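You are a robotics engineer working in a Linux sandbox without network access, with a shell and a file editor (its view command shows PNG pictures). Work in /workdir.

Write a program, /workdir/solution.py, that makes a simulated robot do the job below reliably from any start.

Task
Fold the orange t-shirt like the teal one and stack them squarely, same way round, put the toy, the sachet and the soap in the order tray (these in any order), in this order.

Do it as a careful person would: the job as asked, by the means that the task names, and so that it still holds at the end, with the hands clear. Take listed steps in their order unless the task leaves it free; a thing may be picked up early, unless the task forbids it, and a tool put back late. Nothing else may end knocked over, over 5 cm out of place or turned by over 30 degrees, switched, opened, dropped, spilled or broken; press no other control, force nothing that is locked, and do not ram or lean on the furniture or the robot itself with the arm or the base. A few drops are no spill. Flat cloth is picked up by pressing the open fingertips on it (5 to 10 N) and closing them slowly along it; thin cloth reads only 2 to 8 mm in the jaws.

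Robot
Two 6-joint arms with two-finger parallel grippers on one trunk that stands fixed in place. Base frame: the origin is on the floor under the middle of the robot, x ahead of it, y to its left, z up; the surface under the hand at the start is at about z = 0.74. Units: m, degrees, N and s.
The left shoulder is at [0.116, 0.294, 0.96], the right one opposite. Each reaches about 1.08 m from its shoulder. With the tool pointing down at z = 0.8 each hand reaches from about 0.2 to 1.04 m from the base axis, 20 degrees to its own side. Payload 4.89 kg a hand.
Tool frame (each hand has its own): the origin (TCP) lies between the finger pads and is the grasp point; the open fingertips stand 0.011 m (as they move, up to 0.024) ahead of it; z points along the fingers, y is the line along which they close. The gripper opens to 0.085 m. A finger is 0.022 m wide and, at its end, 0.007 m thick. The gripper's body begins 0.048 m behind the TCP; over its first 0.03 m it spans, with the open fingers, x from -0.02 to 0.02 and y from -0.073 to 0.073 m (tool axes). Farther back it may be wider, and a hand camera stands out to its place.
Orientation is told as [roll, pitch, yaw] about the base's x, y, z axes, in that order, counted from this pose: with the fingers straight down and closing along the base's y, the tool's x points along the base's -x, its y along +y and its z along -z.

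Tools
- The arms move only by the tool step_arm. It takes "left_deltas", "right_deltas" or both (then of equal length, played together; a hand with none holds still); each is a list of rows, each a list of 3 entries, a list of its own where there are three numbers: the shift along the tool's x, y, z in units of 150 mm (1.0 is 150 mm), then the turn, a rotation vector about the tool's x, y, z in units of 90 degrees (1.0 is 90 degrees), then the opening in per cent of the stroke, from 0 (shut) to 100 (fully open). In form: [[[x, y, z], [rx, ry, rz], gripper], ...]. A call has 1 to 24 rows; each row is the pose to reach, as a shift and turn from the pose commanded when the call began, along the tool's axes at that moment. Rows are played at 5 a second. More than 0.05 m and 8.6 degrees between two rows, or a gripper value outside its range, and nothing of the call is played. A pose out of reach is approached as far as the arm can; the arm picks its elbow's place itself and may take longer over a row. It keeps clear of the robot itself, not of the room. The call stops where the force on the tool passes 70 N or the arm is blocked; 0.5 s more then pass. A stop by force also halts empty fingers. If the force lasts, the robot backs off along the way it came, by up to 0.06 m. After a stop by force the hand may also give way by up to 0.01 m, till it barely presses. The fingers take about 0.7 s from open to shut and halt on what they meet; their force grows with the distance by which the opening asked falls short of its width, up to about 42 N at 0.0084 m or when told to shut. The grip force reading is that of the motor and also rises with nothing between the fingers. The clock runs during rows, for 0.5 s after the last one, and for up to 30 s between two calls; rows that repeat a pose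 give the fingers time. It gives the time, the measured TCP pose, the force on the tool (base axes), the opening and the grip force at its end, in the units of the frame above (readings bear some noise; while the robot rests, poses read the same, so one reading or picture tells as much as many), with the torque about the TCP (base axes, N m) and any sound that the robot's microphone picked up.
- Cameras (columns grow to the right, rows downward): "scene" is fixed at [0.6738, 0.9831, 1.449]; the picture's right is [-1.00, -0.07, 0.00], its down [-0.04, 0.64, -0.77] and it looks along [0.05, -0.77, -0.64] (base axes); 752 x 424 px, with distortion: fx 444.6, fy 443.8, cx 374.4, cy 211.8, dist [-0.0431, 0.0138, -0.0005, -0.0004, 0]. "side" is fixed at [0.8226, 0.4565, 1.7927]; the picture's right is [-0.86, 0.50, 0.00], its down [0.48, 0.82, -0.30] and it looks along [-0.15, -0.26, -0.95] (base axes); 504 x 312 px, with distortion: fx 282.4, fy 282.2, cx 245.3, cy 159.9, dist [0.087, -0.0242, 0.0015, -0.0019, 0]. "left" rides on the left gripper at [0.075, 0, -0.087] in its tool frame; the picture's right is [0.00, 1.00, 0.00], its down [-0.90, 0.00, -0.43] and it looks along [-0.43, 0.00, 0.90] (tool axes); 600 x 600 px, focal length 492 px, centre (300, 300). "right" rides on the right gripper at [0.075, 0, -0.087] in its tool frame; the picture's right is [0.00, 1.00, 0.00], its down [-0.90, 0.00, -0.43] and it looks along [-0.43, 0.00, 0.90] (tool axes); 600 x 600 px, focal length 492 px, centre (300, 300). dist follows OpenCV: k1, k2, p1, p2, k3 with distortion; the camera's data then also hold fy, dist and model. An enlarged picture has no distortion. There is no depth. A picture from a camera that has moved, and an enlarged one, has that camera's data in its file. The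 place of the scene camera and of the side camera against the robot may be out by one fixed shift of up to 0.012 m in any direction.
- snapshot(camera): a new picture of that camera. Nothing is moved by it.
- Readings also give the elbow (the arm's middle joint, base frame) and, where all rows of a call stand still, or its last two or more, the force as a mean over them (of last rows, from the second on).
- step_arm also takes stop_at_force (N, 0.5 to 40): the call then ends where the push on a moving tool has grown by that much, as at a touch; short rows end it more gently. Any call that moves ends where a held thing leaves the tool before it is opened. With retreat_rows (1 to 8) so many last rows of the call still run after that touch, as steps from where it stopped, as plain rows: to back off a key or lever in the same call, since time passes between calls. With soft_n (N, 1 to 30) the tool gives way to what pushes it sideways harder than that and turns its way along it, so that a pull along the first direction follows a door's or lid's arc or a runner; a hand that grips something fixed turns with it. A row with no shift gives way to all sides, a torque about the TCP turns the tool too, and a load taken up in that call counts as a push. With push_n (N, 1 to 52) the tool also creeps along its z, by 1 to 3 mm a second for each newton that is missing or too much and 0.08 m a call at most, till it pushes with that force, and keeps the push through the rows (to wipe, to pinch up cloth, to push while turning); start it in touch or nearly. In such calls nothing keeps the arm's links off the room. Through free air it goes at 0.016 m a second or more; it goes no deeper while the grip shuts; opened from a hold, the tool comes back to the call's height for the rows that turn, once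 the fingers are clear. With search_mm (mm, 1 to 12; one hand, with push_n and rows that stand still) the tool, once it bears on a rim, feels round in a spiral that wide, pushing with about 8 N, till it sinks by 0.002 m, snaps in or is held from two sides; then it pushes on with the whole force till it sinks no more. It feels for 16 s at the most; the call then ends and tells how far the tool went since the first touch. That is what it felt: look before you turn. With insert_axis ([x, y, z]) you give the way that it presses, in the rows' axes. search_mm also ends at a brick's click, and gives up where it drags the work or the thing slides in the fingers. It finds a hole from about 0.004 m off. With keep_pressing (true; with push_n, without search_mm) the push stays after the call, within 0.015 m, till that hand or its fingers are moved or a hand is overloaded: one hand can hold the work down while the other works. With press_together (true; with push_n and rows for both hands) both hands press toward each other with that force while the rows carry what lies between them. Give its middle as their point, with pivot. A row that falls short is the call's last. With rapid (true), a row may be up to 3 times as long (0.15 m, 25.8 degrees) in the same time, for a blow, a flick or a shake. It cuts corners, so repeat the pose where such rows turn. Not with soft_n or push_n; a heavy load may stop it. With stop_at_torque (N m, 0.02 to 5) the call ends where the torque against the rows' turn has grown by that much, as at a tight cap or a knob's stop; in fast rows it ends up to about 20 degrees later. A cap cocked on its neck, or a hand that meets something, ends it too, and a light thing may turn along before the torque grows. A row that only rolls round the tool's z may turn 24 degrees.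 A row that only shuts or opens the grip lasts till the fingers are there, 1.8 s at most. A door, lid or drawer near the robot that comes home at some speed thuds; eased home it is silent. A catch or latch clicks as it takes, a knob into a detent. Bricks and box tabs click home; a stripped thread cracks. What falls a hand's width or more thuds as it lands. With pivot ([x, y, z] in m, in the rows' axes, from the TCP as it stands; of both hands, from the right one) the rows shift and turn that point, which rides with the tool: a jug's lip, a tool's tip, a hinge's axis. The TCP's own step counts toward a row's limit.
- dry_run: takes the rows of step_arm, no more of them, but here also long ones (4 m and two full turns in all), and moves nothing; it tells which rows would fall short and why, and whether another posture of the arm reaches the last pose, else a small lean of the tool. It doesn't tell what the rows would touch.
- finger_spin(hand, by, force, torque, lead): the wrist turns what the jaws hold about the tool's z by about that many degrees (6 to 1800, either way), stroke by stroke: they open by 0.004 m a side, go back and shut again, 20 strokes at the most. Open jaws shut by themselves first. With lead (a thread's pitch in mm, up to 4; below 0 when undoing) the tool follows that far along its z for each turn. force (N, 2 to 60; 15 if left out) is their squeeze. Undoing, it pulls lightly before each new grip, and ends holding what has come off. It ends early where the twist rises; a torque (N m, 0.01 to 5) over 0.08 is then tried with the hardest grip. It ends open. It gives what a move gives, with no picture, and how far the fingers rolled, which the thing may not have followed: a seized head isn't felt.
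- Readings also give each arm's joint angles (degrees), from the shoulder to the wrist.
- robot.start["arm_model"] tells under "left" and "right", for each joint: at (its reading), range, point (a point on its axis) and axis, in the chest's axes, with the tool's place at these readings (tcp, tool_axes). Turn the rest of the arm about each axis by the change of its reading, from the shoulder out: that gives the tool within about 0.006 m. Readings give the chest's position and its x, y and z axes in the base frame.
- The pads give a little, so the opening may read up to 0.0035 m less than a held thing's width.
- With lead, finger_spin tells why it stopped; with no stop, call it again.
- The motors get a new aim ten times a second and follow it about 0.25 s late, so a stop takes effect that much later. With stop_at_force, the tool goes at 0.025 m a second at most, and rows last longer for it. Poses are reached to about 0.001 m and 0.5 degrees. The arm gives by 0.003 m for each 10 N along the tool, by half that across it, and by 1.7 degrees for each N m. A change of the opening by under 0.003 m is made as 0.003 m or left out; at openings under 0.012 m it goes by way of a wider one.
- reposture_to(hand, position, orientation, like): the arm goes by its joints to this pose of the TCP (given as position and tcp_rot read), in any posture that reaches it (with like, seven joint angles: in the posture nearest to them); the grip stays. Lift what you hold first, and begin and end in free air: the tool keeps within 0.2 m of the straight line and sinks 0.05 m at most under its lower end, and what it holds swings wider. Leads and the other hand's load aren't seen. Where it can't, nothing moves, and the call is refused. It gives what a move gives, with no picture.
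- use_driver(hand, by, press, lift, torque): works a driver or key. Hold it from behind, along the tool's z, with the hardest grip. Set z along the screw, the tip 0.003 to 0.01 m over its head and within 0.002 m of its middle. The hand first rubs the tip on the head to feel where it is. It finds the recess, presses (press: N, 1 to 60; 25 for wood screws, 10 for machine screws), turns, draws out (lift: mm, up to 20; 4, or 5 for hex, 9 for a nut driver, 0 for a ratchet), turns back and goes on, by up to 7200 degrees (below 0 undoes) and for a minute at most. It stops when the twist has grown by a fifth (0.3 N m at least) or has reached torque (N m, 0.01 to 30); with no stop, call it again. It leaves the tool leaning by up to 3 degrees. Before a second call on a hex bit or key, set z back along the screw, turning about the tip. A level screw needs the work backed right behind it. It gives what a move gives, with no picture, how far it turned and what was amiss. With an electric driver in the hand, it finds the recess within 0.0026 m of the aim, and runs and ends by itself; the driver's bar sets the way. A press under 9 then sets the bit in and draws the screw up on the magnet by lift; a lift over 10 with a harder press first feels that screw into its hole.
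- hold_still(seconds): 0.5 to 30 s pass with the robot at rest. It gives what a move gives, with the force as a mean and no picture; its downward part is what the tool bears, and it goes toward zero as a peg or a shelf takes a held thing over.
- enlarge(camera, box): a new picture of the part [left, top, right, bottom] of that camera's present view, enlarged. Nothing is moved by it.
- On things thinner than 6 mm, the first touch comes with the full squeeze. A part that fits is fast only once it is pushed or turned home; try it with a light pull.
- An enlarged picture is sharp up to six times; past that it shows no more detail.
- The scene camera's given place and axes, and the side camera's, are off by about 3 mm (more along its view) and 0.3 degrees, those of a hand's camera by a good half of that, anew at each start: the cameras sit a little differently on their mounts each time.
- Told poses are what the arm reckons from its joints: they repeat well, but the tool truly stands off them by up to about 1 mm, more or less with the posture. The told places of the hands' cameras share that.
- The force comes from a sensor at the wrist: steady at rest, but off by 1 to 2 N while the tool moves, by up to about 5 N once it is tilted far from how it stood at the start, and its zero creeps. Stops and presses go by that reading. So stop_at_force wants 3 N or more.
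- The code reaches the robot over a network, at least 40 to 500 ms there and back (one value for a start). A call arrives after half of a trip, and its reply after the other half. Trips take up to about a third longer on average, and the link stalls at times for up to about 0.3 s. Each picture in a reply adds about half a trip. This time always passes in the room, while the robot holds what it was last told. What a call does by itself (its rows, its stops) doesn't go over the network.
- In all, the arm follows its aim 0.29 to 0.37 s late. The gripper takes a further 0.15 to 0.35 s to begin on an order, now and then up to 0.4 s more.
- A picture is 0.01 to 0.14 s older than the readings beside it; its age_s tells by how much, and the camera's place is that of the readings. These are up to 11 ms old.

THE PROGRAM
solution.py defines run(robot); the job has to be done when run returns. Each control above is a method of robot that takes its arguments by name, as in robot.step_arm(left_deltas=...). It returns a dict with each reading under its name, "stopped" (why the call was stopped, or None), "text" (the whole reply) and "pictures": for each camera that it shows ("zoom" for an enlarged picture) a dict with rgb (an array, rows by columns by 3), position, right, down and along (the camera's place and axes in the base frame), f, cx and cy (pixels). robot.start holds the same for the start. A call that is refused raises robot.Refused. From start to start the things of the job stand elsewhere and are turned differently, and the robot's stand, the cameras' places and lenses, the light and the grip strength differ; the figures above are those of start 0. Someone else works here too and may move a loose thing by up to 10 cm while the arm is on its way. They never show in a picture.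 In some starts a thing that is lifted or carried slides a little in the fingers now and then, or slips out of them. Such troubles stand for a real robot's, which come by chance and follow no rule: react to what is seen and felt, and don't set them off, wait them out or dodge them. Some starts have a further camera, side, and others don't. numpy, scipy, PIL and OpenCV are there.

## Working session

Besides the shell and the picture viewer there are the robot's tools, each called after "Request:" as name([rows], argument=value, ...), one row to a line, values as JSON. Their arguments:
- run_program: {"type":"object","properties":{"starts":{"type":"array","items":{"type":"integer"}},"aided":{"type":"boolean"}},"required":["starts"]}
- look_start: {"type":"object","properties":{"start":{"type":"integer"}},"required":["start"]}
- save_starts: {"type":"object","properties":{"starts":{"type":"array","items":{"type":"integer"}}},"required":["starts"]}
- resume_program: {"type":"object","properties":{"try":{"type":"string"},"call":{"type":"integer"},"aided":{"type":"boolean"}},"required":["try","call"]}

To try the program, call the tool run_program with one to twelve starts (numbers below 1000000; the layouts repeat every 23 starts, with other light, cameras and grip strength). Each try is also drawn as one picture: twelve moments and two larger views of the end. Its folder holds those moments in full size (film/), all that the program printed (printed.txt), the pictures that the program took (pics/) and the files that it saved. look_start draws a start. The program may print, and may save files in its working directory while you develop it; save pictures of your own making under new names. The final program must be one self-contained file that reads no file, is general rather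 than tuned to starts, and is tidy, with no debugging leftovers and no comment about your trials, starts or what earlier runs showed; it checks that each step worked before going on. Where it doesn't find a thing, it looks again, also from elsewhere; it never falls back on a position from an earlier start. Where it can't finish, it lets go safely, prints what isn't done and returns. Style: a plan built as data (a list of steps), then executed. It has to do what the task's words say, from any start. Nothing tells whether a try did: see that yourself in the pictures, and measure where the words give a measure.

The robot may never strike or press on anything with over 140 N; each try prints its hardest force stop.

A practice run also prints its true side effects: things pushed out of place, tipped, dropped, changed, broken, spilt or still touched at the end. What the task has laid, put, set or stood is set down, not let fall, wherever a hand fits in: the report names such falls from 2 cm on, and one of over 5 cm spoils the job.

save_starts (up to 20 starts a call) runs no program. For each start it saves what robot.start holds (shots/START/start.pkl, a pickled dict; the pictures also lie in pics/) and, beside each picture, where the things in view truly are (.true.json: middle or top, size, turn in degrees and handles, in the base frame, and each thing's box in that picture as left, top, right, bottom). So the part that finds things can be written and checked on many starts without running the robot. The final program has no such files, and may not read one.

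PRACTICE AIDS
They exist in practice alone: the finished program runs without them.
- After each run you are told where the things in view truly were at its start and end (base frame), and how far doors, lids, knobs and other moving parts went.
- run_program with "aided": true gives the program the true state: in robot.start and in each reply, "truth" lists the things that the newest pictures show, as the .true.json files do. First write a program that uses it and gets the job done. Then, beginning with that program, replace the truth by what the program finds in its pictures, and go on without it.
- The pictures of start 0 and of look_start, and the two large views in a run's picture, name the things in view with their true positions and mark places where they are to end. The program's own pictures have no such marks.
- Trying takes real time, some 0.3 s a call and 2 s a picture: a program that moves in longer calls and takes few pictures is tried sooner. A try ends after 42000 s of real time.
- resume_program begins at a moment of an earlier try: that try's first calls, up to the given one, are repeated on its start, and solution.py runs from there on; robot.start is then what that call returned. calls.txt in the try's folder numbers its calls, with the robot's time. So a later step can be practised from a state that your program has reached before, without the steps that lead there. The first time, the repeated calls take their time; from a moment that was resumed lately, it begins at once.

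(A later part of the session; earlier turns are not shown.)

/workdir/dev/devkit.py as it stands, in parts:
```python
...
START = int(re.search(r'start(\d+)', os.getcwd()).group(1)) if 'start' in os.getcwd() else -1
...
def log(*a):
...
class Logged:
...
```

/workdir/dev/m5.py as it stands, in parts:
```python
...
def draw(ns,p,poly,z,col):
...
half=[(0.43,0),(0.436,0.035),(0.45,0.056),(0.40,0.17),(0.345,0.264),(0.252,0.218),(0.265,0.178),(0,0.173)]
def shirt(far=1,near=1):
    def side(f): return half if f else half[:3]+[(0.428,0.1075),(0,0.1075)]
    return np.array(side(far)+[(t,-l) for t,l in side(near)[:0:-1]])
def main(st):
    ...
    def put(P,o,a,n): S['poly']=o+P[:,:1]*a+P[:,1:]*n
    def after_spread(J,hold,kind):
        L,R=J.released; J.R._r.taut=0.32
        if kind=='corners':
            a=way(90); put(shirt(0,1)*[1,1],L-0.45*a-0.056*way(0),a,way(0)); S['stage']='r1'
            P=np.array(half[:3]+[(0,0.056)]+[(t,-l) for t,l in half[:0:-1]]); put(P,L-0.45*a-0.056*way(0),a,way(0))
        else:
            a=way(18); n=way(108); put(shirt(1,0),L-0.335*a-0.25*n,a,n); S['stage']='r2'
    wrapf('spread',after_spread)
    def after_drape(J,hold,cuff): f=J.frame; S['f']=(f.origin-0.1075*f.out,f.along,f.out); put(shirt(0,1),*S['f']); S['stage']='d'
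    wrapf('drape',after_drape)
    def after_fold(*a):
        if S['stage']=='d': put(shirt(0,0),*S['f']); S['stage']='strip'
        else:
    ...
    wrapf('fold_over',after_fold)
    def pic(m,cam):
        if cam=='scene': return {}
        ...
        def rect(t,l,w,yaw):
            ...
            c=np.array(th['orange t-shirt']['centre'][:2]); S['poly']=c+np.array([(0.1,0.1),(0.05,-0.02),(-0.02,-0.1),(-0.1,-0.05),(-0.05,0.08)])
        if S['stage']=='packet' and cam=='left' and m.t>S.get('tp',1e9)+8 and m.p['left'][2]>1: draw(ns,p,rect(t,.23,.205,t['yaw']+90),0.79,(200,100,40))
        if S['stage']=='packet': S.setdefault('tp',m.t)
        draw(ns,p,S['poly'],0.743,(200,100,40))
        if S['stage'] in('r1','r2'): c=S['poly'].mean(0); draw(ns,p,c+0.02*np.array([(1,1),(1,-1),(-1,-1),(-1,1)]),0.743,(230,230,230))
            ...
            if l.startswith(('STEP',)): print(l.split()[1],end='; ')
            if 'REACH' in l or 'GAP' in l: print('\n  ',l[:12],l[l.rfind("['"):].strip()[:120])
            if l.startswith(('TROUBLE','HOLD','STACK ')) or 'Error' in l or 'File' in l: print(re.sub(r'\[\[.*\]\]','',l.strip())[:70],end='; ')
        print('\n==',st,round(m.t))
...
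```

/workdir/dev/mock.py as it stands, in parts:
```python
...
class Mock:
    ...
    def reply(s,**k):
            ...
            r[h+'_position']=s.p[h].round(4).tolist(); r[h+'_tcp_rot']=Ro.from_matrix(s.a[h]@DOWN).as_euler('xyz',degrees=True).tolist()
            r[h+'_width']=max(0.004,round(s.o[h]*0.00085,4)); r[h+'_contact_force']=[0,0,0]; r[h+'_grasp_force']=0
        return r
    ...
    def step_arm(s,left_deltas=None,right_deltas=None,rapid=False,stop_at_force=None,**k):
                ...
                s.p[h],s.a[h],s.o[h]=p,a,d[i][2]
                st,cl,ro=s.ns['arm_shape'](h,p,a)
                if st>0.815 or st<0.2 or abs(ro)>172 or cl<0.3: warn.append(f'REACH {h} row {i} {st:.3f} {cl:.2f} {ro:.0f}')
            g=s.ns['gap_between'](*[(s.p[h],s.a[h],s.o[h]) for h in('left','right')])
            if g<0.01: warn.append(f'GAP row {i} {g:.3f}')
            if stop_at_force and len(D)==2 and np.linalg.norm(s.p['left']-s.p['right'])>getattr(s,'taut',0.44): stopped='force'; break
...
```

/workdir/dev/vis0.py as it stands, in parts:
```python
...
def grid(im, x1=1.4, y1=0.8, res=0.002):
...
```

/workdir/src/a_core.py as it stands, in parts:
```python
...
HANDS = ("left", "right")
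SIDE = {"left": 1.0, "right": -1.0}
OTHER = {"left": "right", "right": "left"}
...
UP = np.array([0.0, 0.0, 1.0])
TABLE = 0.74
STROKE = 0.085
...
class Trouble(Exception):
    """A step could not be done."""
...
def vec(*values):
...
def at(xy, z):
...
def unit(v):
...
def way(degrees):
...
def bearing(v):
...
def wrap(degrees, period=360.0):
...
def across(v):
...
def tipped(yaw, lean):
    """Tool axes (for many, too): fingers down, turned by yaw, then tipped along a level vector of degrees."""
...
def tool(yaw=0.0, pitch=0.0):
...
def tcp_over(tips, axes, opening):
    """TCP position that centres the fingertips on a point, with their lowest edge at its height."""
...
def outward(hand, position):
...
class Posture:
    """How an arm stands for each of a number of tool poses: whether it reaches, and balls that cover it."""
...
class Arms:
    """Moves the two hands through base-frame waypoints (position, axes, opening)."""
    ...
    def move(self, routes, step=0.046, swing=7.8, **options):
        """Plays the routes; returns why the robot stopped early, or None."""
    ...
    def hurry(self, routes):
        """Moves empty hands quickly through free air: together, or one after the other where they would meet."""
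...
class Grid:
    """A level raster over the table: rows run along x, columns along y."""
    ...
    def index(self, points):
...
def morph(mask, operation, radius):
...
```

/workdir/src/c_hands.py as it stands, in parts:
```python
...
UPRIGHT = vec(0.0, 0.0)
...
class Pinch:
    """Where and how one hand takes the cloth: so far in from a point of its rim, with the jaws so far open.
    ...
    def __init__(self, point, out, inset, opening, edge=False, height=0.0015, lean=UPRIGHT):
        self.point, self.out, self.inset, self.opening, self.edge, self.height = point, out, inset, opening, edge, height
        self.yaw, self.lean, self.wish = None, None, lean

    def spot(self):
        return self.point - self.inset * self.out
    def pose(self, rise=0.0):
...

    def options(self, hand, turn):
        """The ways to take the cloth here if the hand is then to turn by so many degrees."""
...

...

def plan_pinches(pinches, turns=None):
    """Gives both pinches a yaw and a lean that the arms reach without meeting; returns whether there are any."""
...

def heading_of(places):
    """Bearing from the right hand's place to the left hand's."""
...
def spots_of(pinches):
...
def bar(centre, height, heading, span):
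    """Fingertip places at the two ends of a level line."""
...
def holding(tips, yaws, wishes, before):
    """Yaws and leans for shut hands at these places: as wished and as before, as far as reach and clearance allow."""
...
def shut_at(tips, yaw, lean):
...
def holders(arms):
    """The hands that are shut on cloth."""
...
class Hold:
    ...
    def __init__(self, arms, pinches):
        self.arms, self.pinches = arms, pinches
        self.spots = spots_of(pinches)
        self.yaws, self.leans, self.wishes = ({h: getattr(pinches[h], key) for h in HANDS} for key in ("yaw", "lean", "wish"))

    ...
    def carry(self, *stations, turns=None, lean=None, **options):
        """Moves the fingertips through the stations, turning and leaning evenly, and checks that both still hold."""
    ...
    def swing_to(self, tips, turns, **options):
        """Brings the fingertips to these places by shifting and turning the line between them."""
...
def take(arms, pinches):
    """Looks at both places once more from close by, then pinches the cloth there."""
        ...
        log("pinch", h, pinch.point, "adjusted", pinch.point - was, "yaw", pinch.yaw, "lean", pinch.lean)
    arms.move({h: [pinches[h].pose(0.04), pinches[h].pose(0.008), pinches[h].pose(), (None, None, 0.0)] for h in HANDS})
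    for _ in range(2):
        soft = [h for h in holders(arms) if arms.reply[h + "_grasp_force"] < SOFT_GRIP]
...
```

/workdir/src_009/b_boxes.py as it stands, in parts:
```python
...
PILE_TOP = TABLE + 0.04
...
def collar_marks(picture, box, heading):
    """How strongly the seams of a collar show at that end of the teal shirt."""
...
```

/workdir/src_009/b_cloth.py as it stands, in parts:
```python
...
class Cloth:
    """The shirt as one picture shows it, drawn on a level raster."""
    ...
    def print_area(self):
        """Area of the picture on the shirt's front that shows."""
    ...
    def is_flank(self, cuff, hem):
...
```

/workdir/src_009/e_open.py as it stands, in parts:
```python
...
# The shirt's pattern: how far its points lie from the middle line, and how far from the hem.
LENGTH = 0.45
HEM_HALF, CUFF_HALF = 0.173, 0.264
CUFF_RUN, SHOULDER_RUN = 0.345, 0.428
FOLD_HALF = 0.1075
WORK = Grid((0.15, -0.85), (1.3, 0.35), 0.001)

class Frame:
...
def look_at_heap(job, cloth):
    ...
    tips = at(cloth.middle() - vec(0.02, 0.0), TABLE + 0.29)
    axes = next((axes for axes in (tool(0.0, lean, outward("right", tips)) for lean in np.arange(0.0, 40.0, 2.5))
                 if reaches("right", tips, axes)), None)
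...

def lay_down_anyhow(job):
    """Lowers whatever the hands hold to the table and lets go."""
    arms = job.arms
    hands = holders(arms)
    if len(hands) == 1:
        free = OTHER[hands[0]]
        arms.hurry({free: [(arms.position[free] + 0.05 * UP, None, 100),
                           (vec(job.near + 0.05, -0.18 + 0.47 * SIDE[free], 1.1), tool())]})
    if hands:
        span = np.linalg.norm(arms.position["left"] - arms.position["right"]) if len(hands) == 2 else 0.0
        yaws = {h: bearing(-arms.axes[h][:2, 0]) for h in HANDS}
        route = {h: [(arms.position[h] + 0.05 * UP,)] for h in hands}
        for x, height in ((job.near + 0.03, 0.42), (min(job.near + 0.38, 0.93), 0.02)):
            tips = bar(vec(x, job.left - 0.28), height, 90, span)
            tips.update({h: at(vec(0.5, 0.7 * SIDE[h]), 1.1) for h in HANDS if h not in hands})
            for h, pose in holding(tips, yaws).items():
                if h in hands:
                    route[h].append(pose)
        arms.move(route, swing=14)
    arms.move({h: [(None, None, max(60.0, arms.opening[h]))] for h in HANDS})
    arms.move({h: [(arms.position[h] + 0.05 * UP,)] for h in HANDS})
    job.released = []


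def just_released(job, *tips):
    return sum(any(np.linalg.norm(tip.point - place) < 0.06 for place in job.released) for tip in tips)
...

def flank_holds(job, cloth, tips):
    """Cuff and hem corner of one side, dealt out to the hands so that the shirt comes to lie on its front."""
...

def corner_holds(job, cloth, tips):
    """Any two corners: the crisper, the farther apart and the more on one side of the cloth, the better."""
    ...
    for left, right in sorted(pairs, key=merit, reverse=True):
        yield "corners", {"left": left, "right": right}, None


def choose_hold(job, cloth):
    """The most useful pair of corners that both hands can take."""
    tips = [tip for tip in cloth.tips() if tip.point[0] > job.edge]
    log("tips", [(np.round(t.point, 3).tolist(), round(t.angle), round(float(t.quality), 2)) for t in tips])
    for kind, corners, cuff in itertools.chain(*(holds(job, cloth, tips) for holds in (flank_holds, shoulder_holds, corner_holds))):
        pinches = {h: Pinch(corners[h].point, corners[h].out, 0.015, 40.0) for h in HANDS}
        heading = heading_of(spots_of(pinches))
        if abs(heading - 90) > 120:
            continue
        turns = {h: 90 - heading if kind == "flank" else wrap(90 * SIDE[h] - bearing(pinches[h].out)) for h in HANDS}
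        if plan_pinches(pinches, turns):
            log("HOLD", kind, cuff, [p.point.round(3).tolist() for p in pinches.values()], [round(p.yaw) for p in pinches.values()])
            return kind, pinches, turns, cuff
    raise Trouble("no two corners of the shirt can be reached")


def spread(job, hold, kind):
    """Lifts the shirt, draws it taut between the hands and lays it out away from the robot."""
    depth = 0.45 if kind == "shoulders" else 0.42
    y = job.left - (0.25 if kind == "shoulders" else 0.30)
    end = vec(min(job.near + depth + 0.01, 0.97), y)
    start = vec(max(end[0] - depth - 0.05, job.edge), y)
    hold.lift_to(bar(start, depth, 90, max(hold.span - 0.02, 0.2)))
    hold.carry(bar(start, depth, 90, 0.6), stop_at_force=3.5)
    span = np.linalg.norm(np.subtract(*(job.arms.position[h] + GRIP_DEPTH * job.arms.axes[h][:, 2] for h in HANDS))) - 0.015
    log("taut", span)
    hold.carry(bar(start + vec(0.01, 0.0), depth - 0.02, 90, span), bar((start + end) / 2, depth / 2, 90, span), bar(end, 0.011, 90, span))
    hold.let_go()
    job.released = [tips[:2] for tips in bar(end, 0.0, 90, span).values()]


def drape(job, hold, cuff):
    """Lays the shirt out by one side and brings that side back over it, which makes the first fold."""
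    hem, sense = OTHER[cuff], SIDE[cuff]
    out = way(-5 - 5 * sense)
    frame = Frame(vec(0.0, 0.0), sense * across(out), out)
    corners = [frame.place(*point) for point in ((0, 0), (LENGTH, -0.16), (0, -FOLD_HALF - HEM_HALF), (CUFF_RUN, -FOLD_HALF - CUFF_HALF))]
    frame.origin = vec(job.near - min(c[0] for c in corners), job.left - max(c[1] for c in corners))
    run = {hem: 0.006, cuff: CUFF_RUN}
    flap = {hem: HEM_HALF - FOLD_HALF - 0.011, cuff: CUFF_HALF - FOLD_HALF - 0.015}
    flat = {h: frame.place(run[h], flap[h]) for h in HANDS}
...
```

```bash
cd /workdir; python3 - <<'E'
s=open('src/c_hands.py').read()
s=s.replace('''    arms.move({h: [pinches[h].pose(0.04), pinches[h].pose(0.008), pinches[h].pose(), (None, None, 0.0)] for h in HANDS})
''','''    arms.move({h: [pinches[h].pose(0.04), pinches[h].pose(0.008), pinches[h].pose()] + pinches[h].closing() for h in HANDS})
''')
s=s.replace('''    def options(self, hand, turn):''','''    def closing(self):
        """Waypoints that shut the jaws; at an edge the inner finger stays where it is and the outer one gathers the cloth."""
        if not (self.edge and self.scoop):
            return [(None, None, 0.0)]
        position, axes, _ = self.pose()
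        return [(None, None, None), (position + at(self.grip() - self.spot(), 0.0), axes, 0.0, 4), (None, None, 0.0)]

    def grip(self):
        """The point of the cloth that comes to be between the fingertips."""
        return self.spot() - self.edge * (STROKE * self.opening / 200 - 0.003) * self.out

    def options(self, hand, turn):''')
s=s.replace('''        self.yaw, self.lean, self.wish = None, None, lean
''','''        self.yaw, self.lean, self.wish = None, None, lean
        self.scoop = SCOOP
''')
s=s.replace('''        self.spots = spots_of(pinches)
        self.yaws''','''        self.grips = {h: pinches[h].grip() for h in HANDS}
        self.yaws''')
s=s.replace('''def plan_pinches(''','''def edge_pinch(cloth, through, out, bite, height=0.0015, lean=UPRIGHT):
    """A pinch of so much of the edge, where a line through a point leaves the cloth."""
    offsets = cloth.rim - through
    lane = np.abs(offsets @ across(out)) < 0.01
    if not lane.any():
        raise Trouble("an edge of the shirt is not where it should be")
    gape = bite + 0.006
    return Pinch(through + (offsets[lane] @ out).max() * out, out, bite - gape / 2, 100 * gape / STROKE, True, height, lean)


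def lag(height):
    """How far the cloth on the table is drawn toward a hand that lifts its edge so high."""
    return max(height - 0.03, 0.3 * height)


def plan_pinches(''')
open('src/c_hands.py','w').write(s)

s=open('src/e_open.py').read()
s=s.replace('''LENGTH = 0.45
HEM_HALF, CUFF_HALF = 0.173, 0.264
CUFF_RUN, SHOULDER_RUN = 0.345, 0.428
FOLD_HALF = 0.1075
''','''LENGTH = 0.465
HEM_HALF, CUFF_HALF = 0.173, 0.264
CUFF_RUN = 0.355
FLANK_SLANT = 14.3
FOLD_HALF = 0.102
LAY_HEADING = -6.0
''')
a=s.index('def lay_down_anyhow'); b=s.index('def just_released')
s=s[:a]+'''def lay_down_anyhow(job):
    """Lowers whatever the hands hold to the table and lets go."""
    arms = job.arms
    hands = holders(arms)
    if len(hands) == 1:
        free = OTHER[hands[0]]
        arms.hurry({free: [(arms.position[free] + 0.05 * UP, None, 100),
                           (vec(job.near + 0.05, -0.18 + 0.47 * SIDE[free], 1.1), tool())]})
    if hands:
        span = np.linalg.norm((arms.position["left"] - arms.position["right"])[:2]) if len(hands) == 2 else 0.0
        yaws = {h: outward(h, arms.position[h]) + Posture(h, *arms.pose(h)).roll[0] * -1 + 9 * SIDE[h] for h in hands}
        upright = {h: UPRIGHT for h in hands}
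        route = {h: [(arms.position[h] + 0.05 * UP,)] for h in hands}
        for x, height in ((job.near, 0.42), (min(job.near + 0.38, 0.93), 0.02)):
            tips = bar(vec(x, job.left - 0.28), height, 90, span)
            for h, chosen in holding({h: tips[h] for h in hands}, yaws, upright, upright).items():
                route[h].append(shut_at(tips[h], *chosen))
        arms.move(route, swing=14)
    arms.move({h: [(None, None, max(60.0, arms.opening[h]))] for h in HANDS})
    arms.move({h: [(arms.position[h] + 0.05 * UP,)] for h in HANDS})
    job.released = []


'''+s[b:]
a=s.index('def flank_holds'); b=s.index('def corner_holds')
s=s[:a]+'''def flank_holds(job, cloth, tips, hand):
    """Cuff and hem corner of one side, the cuff for the given hand; first those that lay the shirt on its front."""
    def merit(pair):
        cuff, hem = pair
        return cuff.quality + hem.quality + 2 * (keeps_face(cloth, cuff.point, hem.point) != front_is_up(cloth))

    flanks = [(a, b) for a, b in itertools.permutations(tips, 2) if cloth.area > 0.10
              and min(a.quality, b.quality) > 0.15 and just_released(job, a, b) < 2 and cloth.is_flank(a, b)]
    for cuff, hem in sorted(flanks, key=merit, reverse=True):
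        yield "drape" if hand == "left" else "flank", {hand: cuff, OTHER[hand]: hem}


def shoulder_holds(job, cloth, tips, hand):
    """A cuff, for the given hand, and the far collar point."""
    pairs = [(a, b) for a, b in itertools.permutations(tips, 2) if just_released(job, a, b) < 2 and cloth.is_shoulders(a, b)]
    for cuff, collar in sorted(pairs, key=lambda pair: -pair[0].quality - pair[1].quality):
        yield "shoulders", {hand: cuff, OTHER[hand]: collar}


'''+s[b:]
s=s.replace('yield "corners", {"left": left, "right": right}, None','yield "corners", {"left": left, "right": right}')
a=s.index('def choose_hold')
s=s[:a]+'''def choose_hold(job, cloth):
    """The most useful pair of corners that both hands can take, and how far each hand is then to turn."""
    tips = [tip for tip in cloth.tips() if tip.point[0] > job.edge]
    log("tips", [(np.round(t.point, 3).tolist(), round(t.angle), round(float(t.quality), 2)) for t in tips])
    for kind, corners in itertools.chain(flank_holds(job, cloth, tips, "left"), shoulder_holds(job, cloth, tips, "left"),
                                         shoulder_holds(job, cloth, tips, "right"), flank_holds(job, cloth, tips, "right"),
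                                         corner_holds(job, cloth, tips)):
        pinches = {h: Pinch(corners[h].point, corners[h].out, 0.015, 40.0) for h in HANDS}
        heading = heading_of(spots_of(pinches))
        if abs(heading - 90) > 120:
            continue
        if kind == "drape":
            slant = -FLANK_SLANT if keeps_face(cloth, corners["left"].point, corners["right"].point) else FLANK_SLANT
            turns = {h: 90 + LAY_HEADING + slant - heading for h in HANDS}
        else:
            turns = {h: 90 - heading if kind == "flank" else wrap(90 * SIDE[h] - bearing(pinches[h].out)) for h in HANDS}
        if plan_pinches(pinches, turns):
            log("HOLD", kind, [p.point.round(3).tolist() for p in pinches.values()], [round(p.yaw) for p in pinches.values()], turns)
            return kind, pinches, turns
    raise Trouble("no two corners of the shirt can be reached")


def spread(job, hold, turns, kind):
    """Lifts the shirt, draws it taut between the hands and lays it out away from the robot."""
    depth = 0.45 if kind == "shoulders" else 0.42
    y = job.left - (0.25 if kind == "shoulders" else 0.30)
    end = vec(min(job.near + depth - 0.03, 0.97), y)
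    start = vec(end[0] - depth - 0.09, y)
    hold.swing_to(bar(start, depth, 90, max(np.linalg.norm(hold.grips["left"] - hold.grips["right"]) - 0.02, 0.2)), turns, swing=14)
    hold.carry(bar(start, depth, 90, 0.6), stop_at_force=3.5)
    span = np.linalg.norm(np.subtract(*hold.tips().values())) - 0.015
    log("taut", span)
    hold.carry(bar(start + vec(0.01, 0.0), depth - 0.02, 90, span), bar((start + end) / 2, depth / 2, 90, span), bar(end, 0.011, 90, span))
    hold.let_go()
    job.released = [tips[:2] for tips in bar(end, 0.0, 90, span).values()]


def drape(job, hold, turns):
    """Lays the shirt out by one side, collar to the left, and brings that side back over it, which makes the first fold."""
    frame = Frame(vec(0.0, 0.0), across(way(LAY_HEADING)), way(LAY_HEADING))
    corners = np.array([frame.place(LENGTH, -0.16), frame.place(0, -FOLD_HALF - HEM_HALF), frame.place(CUFF_RUN, -FOLD_HALF - CUFF_HALF)])
    frame.origin = vec(job.near - corners[:, 0].min(), job.left - corners[:, 1].max())
    run = {"left": CUFF_RUN - 0.002, "right": 0.008}
    flap = {"left": CUFF_HALF - FOLD_HALF - 0.014, "right": HEM_HALF - FOLD_HALF - 0.011}

    def dragged(height, left_to_drag):
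        reach = flap["left"] - lag(height) - left_to_drag
        return {h: at(frame.place(run[h], reach), TABLE + height + flap[h] - flap["left"]) for h in HANDS}

    def folded(part, height):
        return {h: at(frame.place(run[h], -part * flap[h]), TABLE + 0.013 + height * flap[h]) for h in HANDS}

    hold.swing_to(dragged(0.53, 0.16), turns, swing=14)
    job.arms.picture("scene")
    hold.carry(dragged(0.40, 0.14), dragged(0.27, 0.07), dragged(0.14, 0.0))
    job.arms.picture("scene")
    hold.carry(folded(0.0, 0.8), folded(0.55, 0.52), folded(0.9, 0.18), folded(1.0, 0.0), step=0.035)
    hold.let_go()
    job.released = [tips[:2] for tips in folded(1.0, 0.0).values()]
    job.frame = frame


def open_shirt(job):
    """Takes the shirt by ever better corners till it lies on its front with its far side folded in."""
    cloth = look_at_shirt(job)
    for _ in range(ROUNDS):
        kind, pinches, turns = choose_hold(job, look_at_heap(job, cloth) if cloth.area < 0.055 else cloth)
        job.frame = None
        try:
            hold = take(job.arms, pinches)
            if kind == "drape":
                drape(job, hold, turns)
            else:
                spread(job, hold, turns, kind)
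        except Trouble as trouble:
            log("TROUBLE", trouble)
            lay_down_anyhow(job)
        cloth = job.cloth = look_at_shirt(job)
        if job.frame and lies_ready(job, cloth):
            return
    raise Trouble("the shirt does not come to lie flat")
'''
s=s.replace('''    axes = next((axes for axes in (tool(0.0, lean, outward("right", tips)) for lean in np.arange(0.0, 40.0, 2.5))''','''    axes = next((axes for axes in (tipped(0.0, lean * way(outward("right", tips))) for lean in np.arange(0.0, 40.0, 2.5))''')
s=s.replace('''        yaws = {h: outward(h, arms.position[h]) + Posture(h, *arms.pose(h)).roll[0] * -1 + 9 * SIDE[h] for h in hands}
''','''        yaws = {h: outward(h, arms.position[h]) + 9 * SIDE[h] - Posture(h, *arms.pose(h)).roll[0] for h in hands}
''')
open('src/e_open.py','w').write(s)
E
cat > src/f_fold.py <<'E'


# ---------------------------------------------------------------- folding and stacking

def along_far_fold(cloth, frame):
    """The frame set on the far fold and the hem as they lie, and how far that fold strays from a straight line."""
    run, _ = frame.read(cloth.rim)
    origin, along, stray = cloth.side(frame.origin, frame.along, frame.out, run.min() + 0.05, run.max() - 0.07)
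    frame = Frame(origin, along, -across(along))
    run, reach = frame.read(cloth.rim)
    hem = (run < run.min() + 0.06) & (reach < -0.04) & (reach > -0.17)
    if not hem.any():
        raise Trouble("the hem is not where it should be")
    frame.origin = frame.place(np.median(run[hem]), 0.0)
    return frame, stray


def lies_ready(job, cloth):
    """Whether the shirt lies on its front, straight, with the far side folded in as far as it should be."""
    try:
        frame, stray = along_far_fold(cloth, job.frame)
    except Trouble:
        return False
    neck = cloth.neck(frame.along)
    cuff = frame.read(cloth.farthest(-frame.out))
    hem = frame.read(cloth.farthest(-frame.out - frame.along))
    log("READY stray", stray, "neck", None if neck is None else np.array(frame.read(neck)), "cuff", np.array(cuff), "hem", np.array(hem),
        "moved", np.array(job.frame.read(frame.origin)), "turn", wrap(bearing(frame.along) - bearing(job.frame.along)))
    if neck is None or cloth.print_area() > 2e-4:
        return False
    length, middle = frame.read(neck)
    job.frame, job.middle, job.length = frame, -middle, length
    return (stray < 0.03 and abs(length - LENGTH) < 0.035 and abs(-middle - FOLD_HALF) < 0.03
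            and abs(middle - cuff[1] - CUFF_HALF) < 0.04)


def corner_pinch(cloth, direction, inset, opening, lean):
    """A pinch at the corner that stands out most in a direction."""
    point = cloth.farthest(direction)
    tip = min(cloth.tips(), key=lambda t: np.linalg.norm(t.point - point))
    if np.linalg.norm(tip.point - point) < 0.015:
        return Pinch(tip.point, tip.out, inset, opening, lean=lean * -tip.out)
    return Pinch(point, unit(direction), inset, opening, lean=lean * -unit(direction))


def take_at(arms, pinches, turn=0.0):
    if not plan_pinches(pinches, {h: turn for h in HANDS}):
        raise Trouble("the edges of the shirt cannot be reached")
    return take(arms, pinches)


def fold_near_side(job):
    """Draws the shirt toward the robot by its near cuff and hem corner and folds that side in."""
    cloth, frame = job.cloth, job.frame
    width = np.clip(2 * job.middle, 0.2, 0.216)
    cuff, hem = -frame.out + 0.2 * frame.along, -frame.out - frame.along
    if NEAR == "corner":
        pinches = {"left": corner_pinch(cloth, cuff, 0.012, 36.0, 25), "right": corner_pinch(cloth, hem, 0.012, 36.0, 25)}
    else:
        pinches = {"left": edge_pinch(cloth, cloth.farthest(cuff) - 0.014 * frame.along, -frame.out, 0.03),
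                   "right": edge_pinch(cloth, cloth.farthest(hem) + 0.016 * frame.along, -frame.out, 0.025)}
    hold = take_at(job.arms, pinches)
    shift = max(0.02, frame.place(0.0, -width)[0] - max(job.edge + 0.08, 0.53))
    line = -width - shift
    run, flap = {}, {}
    for h in HANDS:
        run[h], reach = frame.read(hold.grips[h])
        flap[h] = -width - reach
    loss, rest = (0.022 if NEAR == "corner" else 0.008), {"left": 0.016, "right": 0.007}

    def drawn(part):
        heights = {h: 0.02 + part * (0.7 * flap[h] - 0.01) for h in HANDS}
        return {h: at(frame.place(run[h], -width - flap[h] - (0.1 + 0.9 * part) * shift + lag(heights[h])), TABLE + heights[h]) for h in HANDS}

    def folded(part, height):
        return {h: at(frame.place(run[h], line + part * (flap[h] - loss)), TABLE + rest[h] + height * flap[h]) for h in HANDS}

    hold.carry(drawn(0.0), drawn(0.5), drawn(1.0), step=0.035, lean=UPRIGHT)
    job.arms.picture("scene")
    hold.carry(folded(0.0, 0.8), folded(0.55, 0.52), folded(0.9, 0.18), folded(1.0, 0.0), step=0.035, lean=-NEAR_LEAN * frame.out)
    job.arms.picture("scene")
    hold.let_go(0.012 * frame.out)
    job.cloth = cloth = look_at_shirt(job, 0.008)
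    job.frame, stray = along_far_fold(cloth, frame)
    origin, along, near_stray = cloth.side(job.frame.origin, job.frame.along, -job.frame.out, 0.03, LENGTH - 0.06)
    widths = [-job.frame.read(origin + run * along)[1] for run in (0.0, 0.43)]
    neck = cloth.neck(job.frame.along)
    log("STRIP want", width, "widths", np.array(widths), "stray", stray, near_stray, "length", job.frame.read(cloth.rim)[0].max(),
        "neck", None if neck is None else np.array(job.frame.read(neck)), "shift", shift, "moved", np.array(frame.read(job.frame.origin)),
        "turn", wrap(bearing(job.frame.along) - bearing(frame.along)))
    job.widths = widths


def end_pinches(cloth, frame, end, inset, bite, height):
    """Pinches of one end of the strip, so far in from its far side (left hand) and its near side (right hand)."""
    pinches, last = {}, (cloth.rim @ end).max()
    band = cloth.rim[np.abs(cloth.rim @ end - last + 0.05) < 0.025]
    for h in HANDS:
        side = SIDE[h] * frame.out
        pinches[h] = edge_pinch(cloth, band[np.argmax(band @ side)] - inset * side, end, bite, height)
    return pinches


def find_hem(picture, frame, run):
    """The run of the hem and the reach of its middle, from a picture that shows it near the expected run; else None."""
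    centre = frame.place(run, -0.1)
    cloth = Cloth(picture, Grid(centre - 0.2, centre + 0.2, 0.001), TABLE + 0.004)
    if cloth.rim is None:
        return None
    runs, reaches_ = frame.read(cloth.rim)
    free = morph(cloth.seen, cv2.MORPH_ERODE, 4)[tuple(cloth.grid.index(cloth.rim).round().astype(int).T)]
    hem = free & (np.abs(runs - run) < 0.05) & (np.abs(reaches_ + 0.1) < 0.08)
    if hem.sum() < 40:
        return None
    run = np.median(runs[hem])
    sides = reaches_[np.abs(runs - run - 0.025) < 0.015]
    return run, (sides.min() + sides.max()) / 2


def fold_in_half(job):
    """Lifts the strip by its shoulders, which draws the hem nearer, and lays them on the hem."""
    cloth, frame = job.cloth, job.frame
    hold = take_at(job.arms, end_pinches(cloth, frame, frame.along, 0.027, 0.031, 0.002))
    runs, reaches_ = (dict(zip(HANDS, both)) for both in frame.read(np.array([hold.grips[h] for h in HANDS])))
    free, middle = np.mean(list(runs.values())), np.mean(list(reaches_.values()))
    ahead = frame.read(cloth.rim)[0].max() - free - 0.006

    def station(run, height, aside=0.0):
        return {h: at(frame.place(run + free - runs[h], reaches_[h] + aside - 0.001 * SIDE[h]), TABLE + height) for h in HANDS}

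    top = free / 2 - 0.005
    hem = 0.015 + lag(top)
    hold.carry({h: at(hold.grips[h] + 0.012 * frame.along, TABLE + 0.03) for h in HANDS},
               station(free + 0.015, top / 2), station(free + 0.015, top), station(hem + 0.115, 0.12), step=0.04)
    job.arms.picture("scene")
    seen = find_hem(job.arms.picture("right"), frame, hem)
    log("HEM expected", hem, middle, "seen", np.array(seen) if seen else None, "ahead", ahead)
    hem, hem_middle = seen or (hem, middle)
    aside = np.clip(hem_middle - middle, -0.02, 0.02)
    hold.carry(station(hem + ahead + 0.035, 0.06, 0.7 * aside), station(hem + ahead + 0.005, 0.025, aside), station(hem + ahead, 0.010, aside),
               step=0.03, lean=HALF_LEAN * frame.along)
    hold.let_go(-0.012 * frame.along)
    job.cloth = cloth = look_at_shirt(job, 0.012)
    run, reach = frame.read(cloth.rim)
    log("PACKET run", run.min(), run.max(), "reach", reach.min(), reach.max(), "size", np.ptp(run), np.ptp(reach), "area", cloth.area)


def find_pile(job):
    """Measures where the teal shirt lies and which way its collar points."""
    box, picture = measure(job.arms, "teal", 0.5, job.pile.centre if job.pile else None)
    job.heading = max((box.yaw + turn for turn in (0, 90, 180, 270)),
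                      key=lambda heading: collar_marks(picture, box, heading) + 0.005 * math.cos(math.radians(heading)))
    job.pile = box
    log("PILE", box.centre, job.heading)


def stack(job):
    """Takes the packet by its open end, turns it while it hangs and lays it on the pile."""
    cloth, frame = job.cloth, job.frame
    find_pile(job)
    run, reach = frame.read(cloth.rim)
    sides = [cloth.side(frame.origin, frame.along, side, run.min() + 0.04, run.max() - 0.05) for side in (frame.out, -frame.out)]
    along = unit(sides[0][1] + sides[1][1])
    frame = Frame((sides[0][0] + sides[1][0]) / 2, along, -across(along))
    run, _ = frame.read(cloth.rim)
    frame.origin, length = frame.place((run.min() + run.max()) / 2, 0.0), np.ptp(run)
    if CARRY == "end":
        pinches = end_pinches(cloth, frame, -along, 0.03, 0.04, 0.002)
    else:
        pinches = {h: edge_pinch(cloth, frame.place(0.04 - length / 2, 0.0), SIDE[h] * frame.out, 0.038, 0.001, -12 * SIDE[h] * frame.out) for h in HANDS}
        for pinch in pinches.values():
            pinch.scoop = True
    ahead, turn = way(job.heading), wrap(job.heading - bearing(-along))
    hold = take_at(job.arms, pinches, turn)
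    target = Frame(job.pile.centre, -ahead, across(ahead))
    places = {h: frame.read(hold.grips[h]) for h in HANDS}
    hang = length / 2 - np.mean([run for run, _ in places.values()])

    def station(where, back, height):
        return {h: at(where.place(run + back, reach - 0.001 * SIDE[h]), TABLE + height) for h, (run, reach) in places.items()}

    top = PILE_TOP - TABLE
    hold.carry(station(frame, 0.0, 0.035), station(frame, 0.25 * hang, 0.55 * hang), station(frame, 0.6 * hang, hang + 0.02), step=0.04)
    job.arms.picture("scene")
    hold.swing_to(station(target, hang + 0.04, hang + top + 0.025), {h: turn for h in HANDS}, step=0.04)
    job.arms.picture("scene")
    hold.carry(station(target, hang, top + hang - 0.01), station(target, 0.5 * hang, top + 0.5 * hang), station(target, 0.12 * hang, top + 0.18 * hang),
               station(target, 0.0, top + 0.005), step=0.03)
    job.arms.picture("scene")
    hold.let_go(0.01 * ahead if CARRY == "end" else UPRIGHT)
    job.arms.hurry({"right": [(job.arms.position["right"] + 0.06 * UP,), (vec(job.near + 0.05, -0.3, 1.1), tool(), 100)],
                    "left": [(job.arms.position["left"] + 0.06 * UP,), (job.arms.position["left"] + 0.12 * UP,)]})
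    look_at_stack(job)


def look_at_stack(job):
    picture = look_at(job.arms, job.pile.centre, 0.5)
    cloth = Cloth(picture, Grid(job.pile.centre - 0.25, job.pile.centre + 0.25, 0.001), PILE_TOP + 0.01)
    run, reach = Frame(job.pile.centre, way(job.heading), across(way(job.heading))).read(cloth.rim)
    log("STACKED run", run.min(), run.max(), "reach", reach.min(), reach.max(), "size", np.ptp(run), np.ptp(reach), "area", cloth.area)
    job.arms.picture("scene")
E
cat > dev/e6.py <<'E'
ROUNDS = 5
NEAR, NEAR_LEAN, SCOOP, HALF_LEAN, CARRY = [
    ('edge', 0, 1, 0, 'end'), ('edge', 30, 1, 25, 'side'), ('corner', 38, 0, 0, 'end'), ('edge', 0, 0, 25, 'side'),
    ('edge', 30, 0, 0, 'end'), ('corner', 38, 1, 25, 'side'), ('edge', 0, 1, 25, 'end'), ('edge', 30, 1, 0, 'side'),
    ('corner', 38, 1, 0, 'end'), ('edge', 0, 1, 0, 'side'), ('edge', 30, 1, 25, 'end'), ('edge', 30, 0, 25, 'end')][START % 12]

class Job:
    def __init__(self, robot):
        self.R = Logged(robot); self.arms = Arms(self.R); self.seen = {}; self.tray = self.pile = self.frame = None; self.released = []

def pat(J):
    A = J.arms; f = Frame(J.pile.centre, way(J.heading), across(way(J.heading)))
    axes = tool(J.heading, 0)
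    P = lambda r, s, h: (tcp_over(at(f.place(r, s), PILE_TOP + h), axes, 100), axes, 100)
    spots = [(-0.09, -0.04), (-0.09, 0.04), (-0.02, 0.0), (0.05, 0.0)]
    A.hurry({'left': [P(*spots[0], 0.08)]})
    A.move({'left': [P(*s, h) for s in spots for h in (0.07, 0.012, 0.012, 0.07)]})
    look_at_stack(J)

def goods(J):
    for name, wish in (('soap', (0.034, -0.003)), ('sachet', (-0.035, 0.034)), ('toy', (-0.028, -0.041))):
        for k in range(3):
            try:
                put_in_tray(J, name, wish); break
            except Trouble as e:
                print(e); log('TROUBLE', e); J.arms.move({'left': [(None, None, 70)]})
    print(list(survey_tray(J)))

def run(robot):
    J = Job(robot); A = J.arms
    try:
        A.hurry({'right': [(vec(0.5, -0.3, 1.15), tool(), 100)]})
        find_pile(J)
        side = J.pile.corners()[:, 0].min()
        J.edge, J.near, J.left = side - 0.03, max(side + 0.01, 0.48), min(J.pile.corners()[:, 1].min() - 0.06, 0.12)
        log('near', J.near, 'left', J.left, NEAR, NEAR_LEAN, SCOOP, HALF_LEAN, CARRY)
        for step in (open_shirt, fold_near_side, fold_in_half, stack) + ((pat,) if START % 3 == 0 else ()) + (() if 'mock' in os.getcwd() else (goods,)):
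            log('STEP', step.__name__)
            step(J)
        print('done')
    except Trouble as e:
        log('TROUBLE', e); print(e)
    except Exception:
        log(traceback.format_exc()); print('EXC')
E
python3 - <<'E'
s=open('/workdir/dev/mock.py').read()
s=s.replace("st,cl,ro=s.ns['arm_shape'](h,p,a)\n                if st>0.815 or st<0.2 or abs(ro)>172 or cl<0.3: warn.append(f'REACH {h} row {i} {st:.3f} {cl:.2f} {ro:.0f}')",
"P=s.ns['Posture'](h,p,a,s.o[h]); st,ro=P.stretch[0],P.roll[0]; low=(P.balls[0,6:,2]-P.RADII[6:]).min()-0.74\n                if st>0.815 or st<0.2 or abs(ro)>172 or low<0.008: warn.append(f'REACH {h} row {i} {st:.3f} {low:.3f} {ro:.0f}')")
s=s.replace("g=s.ns['gap_between'](*[(s.p[h],s.a[h],s.o[h]) for h in('left','right')])","g=s.ns['gap_between'](*[s.ns['Posture'](h,s.p[h],s.a[h],s.o[h]).balls[0] for h in('left','right')])")
s=s.replace("r[h+'_grasp_force']=0","r[h+'_grasp_force']=20")
s=s.replace("if g<0.01:","if g<0.015:")
open('/workdir/dev/mock.py','w').write(s)
s=open('/workdir/dev/m5.py').read()
a=s.index("half=[("); b=s.index("def shirt(")
s=s[:a]+"half=[(0.445,0),(0.451,0.035),(0.465,0.056),(0.415,0.17),(0.36,0.264),(0.267,0.218),(0.28,0.178),(0,0.173)]\n"+s[b:]
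s=s.replace("[(0.428,0.1075),(0,0.1075)]","[(0.445,0.102),(0,0.102)]").replace("L-0.45*a","L-0.465*a").replace("L-0.335*a","L-0.35*a")
s=s.replace("def after_spread(J,hold,kind):","def after_spread(J,hold,turns,kind):").replace("f.origin-0.1075*f.out","f.origin-0.102*f.out")
a=s.index("    def after_fold"); b=s.index("    def pic(m,cam)")
s=s[:a]+'''    lg=ns['Hold'].let_go
    def let_go(hold,*a):
        o,al,n=S.get('f',(0,0,0)); T=hold.tips(); lg(hold,*a)
        if S['stage']=='d':
            sh=0.102-0.08-(T['right'][:2]-o)@n*1.0-0.102-0.0+0.005
            S['f']=(o+((T['right'][:2]-o)@n+0.06)*n,al,n); put(shirt(0,0),*S['f']); S['stage']='strip'
        elif S['stage']=='strip':
            P=shirt(0,0); P[:,0]=np.maximum(P[:,0],0.232); P[:,0]=0.465-P[:,0]+0.19; put(P,*S['f']); S['stage']='packet'
        elif S['stage']=='packet': S['stage']='stacked'
    ns['Hold'].let_go=let_go
'''+s[b:]
a=s.index("        if S['stage']=='packet' and cam"); b=s.index("        draw(ns,p,S['poly']")
s=s[:a]+"        if S['stage']=='stacked': draw(ns,p,rect(t,.23,.205,t['yaw']+90),0.79,(200,100,40)); return p\n"+s[b:]
s=s.replace("l.startswith(('TROUBLE','HOLD','STACK '))","l.startswith(('TROUBLE','HOLD'))").replace("            if 'REACH' in l","            if l.startswith('pinch'): print(l[l.find('yaw'):].strip().replace('lean ','').replace('yaw ',''),end='; ')\n            if 'REACH' in l")
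open('/workdir/dev/m5.py','w').write(s)
E
dev/build.sh dev/e6.py; time python3 dev/m5.py 0
```

```text
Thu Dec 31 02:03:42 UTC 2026
done
[1] 4r t=1.6 real=0 r [0.5,-0.3,1.15] [0,0,0] F[0,0,0] w0.085 g20
[2] 3r t=3.0 real=0 l [0.704,0.336,1.178] [0,16,-7] F[0,0,0] w0.085 g20
[4] 2r t=4.5 real=0 l [0.593,0.448,1.129] [0,25,3] F[0,0,0] w0.085 g20
PILE [0.56  0.447] 3.038
near 0.48 left 0.12 edge 0 1 0 end
STEP open_shirt
[6] 3r t=6.2 real=0 l [0.51,0.3,1.08] [0,0,0] F[0,0,0] w0.085 g20 | r [0.53,-0.16,1.33] [0,0,0] F[0,0,0] w0.085 g20
LOOK area 0.023 print 0.0
[8] 4r t=8.1 real=0 l [0.55,0.42,1.08] [0,0,0] F[0,0,0] w0.085 g20 | r [0.585,0.026,1.05] [0,0,0] F[0,0,0] w0.085 g20
tips [([0.507, -0.024], 102, 0.83), ([0.586, -0.073], 101, 0.85), ([0.704, 0.124], 59, 1.0), ([0.557, 0.106], 118, 0.43)]
HOLD corners [[0.704, 0.124], [0.507, -0.024]] [36, 17] {'left': 53.56744750267171, 'right': 72.75626083433906}
[10] 5r t=10.2 real=0 l [0.692,0.115,0.85] [0,0,36] F[0,0,0] w0.034 g20 | r [0.521,-0.02,0.85] [0,0,17] F[0,0,0] w0.034 g20
pinch left [0.703 0.124] adjusted [-0.001  0.   ] yaw 36.433 lean [0. 0.]
pinch right [ 0.506 -0.024] adjusted [-0.001  0.   ] yaw 17.244 lean [0. 0.]
[13] 4r t=12.4 real=0 l [0.691,0.115,0.765] [0,0,36] F[0,0,0] w0.004 g20 | r [0.52,-0.02,0.765] [0,0,17] F[0,0,0] w0.004 g20
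[14] 17r t=16.6 real=0 l [0.36,-0.08,1.184] [0,0,90] F[0,0,0] w0.004 g20 | r [0.36,-0.28,1.184] [0,0,90] F[0,0,0] w0.004 g20
[15] 5r t=18.4 real=0 l [0.36,0.04,1.184] [0,0,90] F[0,0,0] w0.004 g20 | r [0.36,-0.4,1.184] [0,0,90] F[0,0,0] w0.004 g20 STOP force
taut 0.425
[16] 16r t=22.4 real=0 l [0.87,0.032,0.775] [0,0,90] F[0,0,0] w0.004 g20 | r [0.87,-0.392,0.775] [0,0,90] F[0,0,0] w0.004 g20
[17] 1r t=23.4 real=0 l [0.87,0.032,0.775] [0,0,90] F[0,0,0] w0.0357 g20 | r [0.87,-0.392,0.775] [0,0,90] F[0,0,0] w0.0357 g20
[18] 2r t=24.6 real=0 l [0.87,0.032,0.86] [0,0,90] F[0,0,0] w0.0357 g20 | r [0.87,-0.392,0.86] [0,0,90] F[0,0,0] w0.0357 g20
[19] 7r t=26.8 real=0 l [0.51,0.3,1.08] [0,0,0] F[0,0,0] w0.085 g20 | r [0.53,-0.16,1.33] [0,0,0] F[0,0,0] w0.085 g20
LOOK area 0.112 print 17.32
tips [([0.597, -0.165], 100, 0.88), ([0.642, -0.432], 90, 1.0), ([0.868, -0.431], 93, 1.0), ([0.868, 0.031], 57, 1.0), ([0.759, 0.033], 124, 0.28), ([0.552, -0.073], 92, 1.0)]
HOLD drape [[0.552, -0.073], [0.642, -0.432]] [-16, 45] {'left': -5.828255760040477, 'right': -5.828255760040477}
[21] 7r t=29.3 real=0 l [0.566,-0.076,0.85] [0,0,-16] F[0,0,0] w0.034 g20 | r [0.653,-0.421,0.85] [0,0,45] F[0,0,0] w0.034 g20
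pinch left [ 0.551 -0.072] adjusted [-0.001  0.   ] yaw -15.655 lean [0. 0.]
pinch right [ 0.642 -0.432] adjusted [-0.    -0.001] yaw 45.355 lean [0. 0.]
[24] 4r t=31.5 real=0 l [0.566,-0.076,0.765] [0,0,-16] F[0,0,0] w0.004 g20 | r [0.652,-0.422,0.765] [0,0,45] F[0,0,0] w0.004 g20
[25] 17r t=35.7 real=0 l [0.335,0.045,1.294] [0,0,-21] F[0,0,0] w0.004 g20 | r [0.299,-0.298,1.206] [0,0,40] F[0,0,0] w0.004 g20
[27] 17r t=40.2 real=0 l [0.877,-0.012,0.906] [4,-9,-22] F[0,0,0] w0.004 g20 | r [0.846,-0.355,0.816] [0,0,40] F[0,0,0] w0.004 g20
[29] 9r t=43.1 real=0 l [0.697,0.007,0.777] [0,0,-21] F[0,0,0] w0.004 g20 | r [0.748,-0.345,0.777] [0,0,40] F[0,0,0] w0.004 g20
[30] 1r t=44.1 real=0 l [0.697,0.007,0.777] [0,0,-21] F[0,0,0] w0.0357 g20 | r [0.748,-0.345,0.777] [0,0,40] F[0,0,0] w0.0357 g20
[31] 2r t=45.3 real=0 l [0.697,0.007,0.862] [0,0,-21] F[0,0,0] w0.0357 g20 | r [0.748,-0.345,0.862] [0,0,40] F[0,0,0] w0.0357 g20
[32] 6r t=47.3 real=0 l [0.51,0.3,1.08] [0,0,0] F[0,0,0] w0.085 g20 | r [0.53,-0.16,1.33] [0,0,0] F[0,0,0] w0.085 g20
LOOK area 0.134 print 0.0
READY stray 0.001 neck [ 0.466 -0.102] cuff [ 0.359 -0.367] hem [ 0.001 -0.275] moved [-0.     0.002] turn 0.01
STEP fold_near_side
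[34] 6r t=49.6 real=0 l [0.493,0.022,0.85] [0,0,-96] F[0,0,0] w0.036 g20 | r [0.544,-0.314,0.85] [0,0,84] F[0,0,0] w0.031 g20
pinch left [0.482 0.024] adjusted [ 0.001 -0.   ] yaw -95.99 lean [0. 0.]
pinch right [ 0.534 -0.313] adjusted [-0.001  0.   ] yaw 84.01 lean [0. 0.]
[37] 9r t=52.8 real=0 l [0.509,0.021,0.765] [0,0,-96] F[0,0,0] w0.004 g20 | r [0.556,-0.316,0.765] [0,0,84] F[0,0,0] w0.004 g20
[38] 5r t=54.6 real=0 l [0.507,0.021,0.868] [0,0,-96] F[0,0,0] w0.004 g20 | r [0.497,-0.309,0.81] [0,0,84] F[0,0,0] w0.004 g20
[40] 8r t=57.3 real=0 l [0.692,0.002,0.78] [0,0,-96] F[0,0,0] w0.004 g20 | r [0.575,-0.318,0.771] [0,0,84] F[0,0,0] w0.004 g20
[42] 1r t=58.6 real=0 l [0.692,0.002,0.78] [0,0,-96] F[0,0,0] w0.036 g20 | r [0.575,-0.318,0.771] [0,0,84] F[0,0,0] w0.0357 g20
[43] 3r t=60.0 real=0 l [0.704,0.0,0.869] [0,0,-96] F[0,0,0] w0.036 g20 | r [0.587,-0.319,0.86] [0,0,84] F[0,0,0] w0.0357 g20
[44] 5r t=61.8 real=0 l [0.51,0.3,1.08] [0,0,0] F[0,0,0] w0.085 g20 | r [0.53,-0.16,1.33] [0,0,0] F[0,0,0] w0.085 g20
LOOK area 0.092 print 0.0
STRIP want 0.204 widths [0.204 0.203] stray 0.001 0.001 length 0.462 neck [ 0.461 -0.102] shift 0.076 moved [ 0.002 -0.075] turn 0.085
STEP fold_in_half
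[46] 5r t=63.9 real=0 l [0.758,0.096,0.851] [0,10,-6] F[0,0,0] w0.037 g20
[47] 7r t=66.1 real=0 r [0.602,0.111,0.851] [0,-5,-6] F[0,0,0] w0.037 g20
pinch left [0.756 0.11 ] adjusted [0.    0.002] yaw -5.905 lean [-9.947  1.029]
pinch right [0.606 0.125] adjusted [0.    0.002] yaw -5.905 lean [ 4.973 -0.514]
[50] 9r t=69.3 real=0 l [0.757,0.082,0.766] [0,10,-6] F[0,0,0] w0.004 g20 | r [0.601,0.098,0.766] [0,-5,-6] F[0,0,0] w0.004 g20
[51] 11r t=72.3 real=0 l [0.743,-0.039,0.886] [0,10,-6] F[0,0,0] w0.004 g20 | r [0.589,-0.022,0.885] [0,-5,-6] F[0,0,0] w0.004 g20
HEM expected 0.196 -0.101 seen None ahead 0.024
[54] 6r t=74.9 real=0 l [0.734,-0.13,0.776] [0,10,-6] F[0,0,0] w0.004 g20 | r [0.58,-0.113,0.775] [0,-5,-6] F[0,0,0] w0.004 g20
[55] 1r t=75.9 real=0 l [0.734,-0.13,0.776] [0,10,-6] F[0,0,0] w0.037 g20 | r [0.58,-0.113,0.775] [0,-5,-6] F[0,0,0] w0.037 g20
[56] 3r t=77.3 real=0 l [0.74,-0.142,0.864] [0,10,-6] F[0,0,0] w0.037 g20 | r [0.575,-0.124,0.864] [0,-5,-6] F[0,0,0] w0.037 g20  ['REACH left row 2 0.824 0.177 -24']
[57] 5r t=79.1 real=0 r [0.53,-0.16,1.33] [0,0,0] F[0,0,0] w0.085 g20
[58] 6r t=81.1 real=0 l [0.51,0.3,1.08] [0,0,0] F[0,0,0] w0.085 g20
LOOK area 0.045 print 0.0
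PACKET run 0.189 0.42 reach -0.205 -0.0 size 0.231 0.205 area 0.045
STEP stack
[60] 2r t=82.6 real=0 l [0.59,0.449,1.129] [0,25,3] F[0,0,0] w0.085 g20
PILE [0.561 0.447] 3.141
[62] 8r t=85.3 real=0 l [0.727,-0.14,0.849] [0,5,-6] F[0,0,0] w0.046 g20 | r [0.578,-0.124,0.85] [0,-10,-6] F[0,0,0] w0.046 g20
pinch left [ 0.723 -0.157] adjusted [-0. -0.] yaw -6.09 lean [-4.972  0.53 ]
pinch right [ 0.58  -0.141] adjusted [0. 0.] yaw -6.09 lean [ 9.944 -1.061]
[65] 9r t=88.5 real=0 l [0.729,-0.12,0.764] [0,5,-6] F[0,0,0] w0.004 g20 | r [0.58,-0.104,0.765] [0,-10,-6] F[0,0,0] w0.004 g20
[66] 8r t=90.9 real=0 l [0.742,-0.005,0.977] [-1,10,-6] F[0,0,0] w0.004 g20 | r [0.593,0.011,0.977] [0,-10,-6] F[0,0,0] w0.004 g20
[68] 23r t=96.6 real=0 l [0.402,0.514,1.022] [2,10,93] F[0,0,0] w0.004 g20 | r [0.408,0.366,1.021] [-1,-5,93] F[0,0,0] w0.004 g20
[70] 13r t=100.3 real=0 l [0.633,0.523,0.809] [0,0,93] F[0,0,0] w0.004 g20 | r [0.636,0.374,0.811] [-11,-17,95] F[0,0,0] w0.004 g20
[72] 1r t=101.6 real=0 l [0.633,0.523,0.809] [0,0,93] F[0,0,0] w0.046 g20 | r [0.636,0.374,0.811] [-11,-17,95] F[0,0,0] w0.046 g20
[73] 3r t=103.0 real=0 l [0.643,0.523,0.897] [0,0,93] F[0,0,0] w0.046 g20 | r [0.639,0.363,0.897] [-11,-17,95] F[0,0,0] w0.046 g20
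[74] 8r t=105.4 real=0 l [0.643,0.523,1.017] [0,0,93] F[0,0,0] w0.046 g20 | r [0.53,-0.3,1.1] [0,0,0] F[0,0,0] w0.085 g20
[75] 5r t=107.2 real=0 l [0.591,0.449,1.129] [0,26,3] F[0,0,0] w0.085 g20
STACKED run -0.116 0.115 reach -0.103 0.103 size 0.231 0.206 area 0.048
STEP pat
[78] 3r t=109.2 real=0 l [0.473,0.403,0.87] [0,0,3] F[0,0,0] w0.085 g20
[79] 14r t=112.8 real=0 l [0.505,0.464,0.86] [0,0,3] F[0,0,0] w0.085 g20
[80] 13r t=116.2 real=0 l [0.611,0.45,0.86] [0,0,3] F[0,0,0] w0.085 g20
[81] 3r t=117.6 real=0 l [0.591,0.449,1.129] [0,25,3] F[0,0,0] w0.085 g20
STACKED run -0.116 0.115 reach -0.103 0.103 size 0.231 0.206 area 0.048

real	0m4.961s
user	0m4.600s
sys	0m0.464s
```

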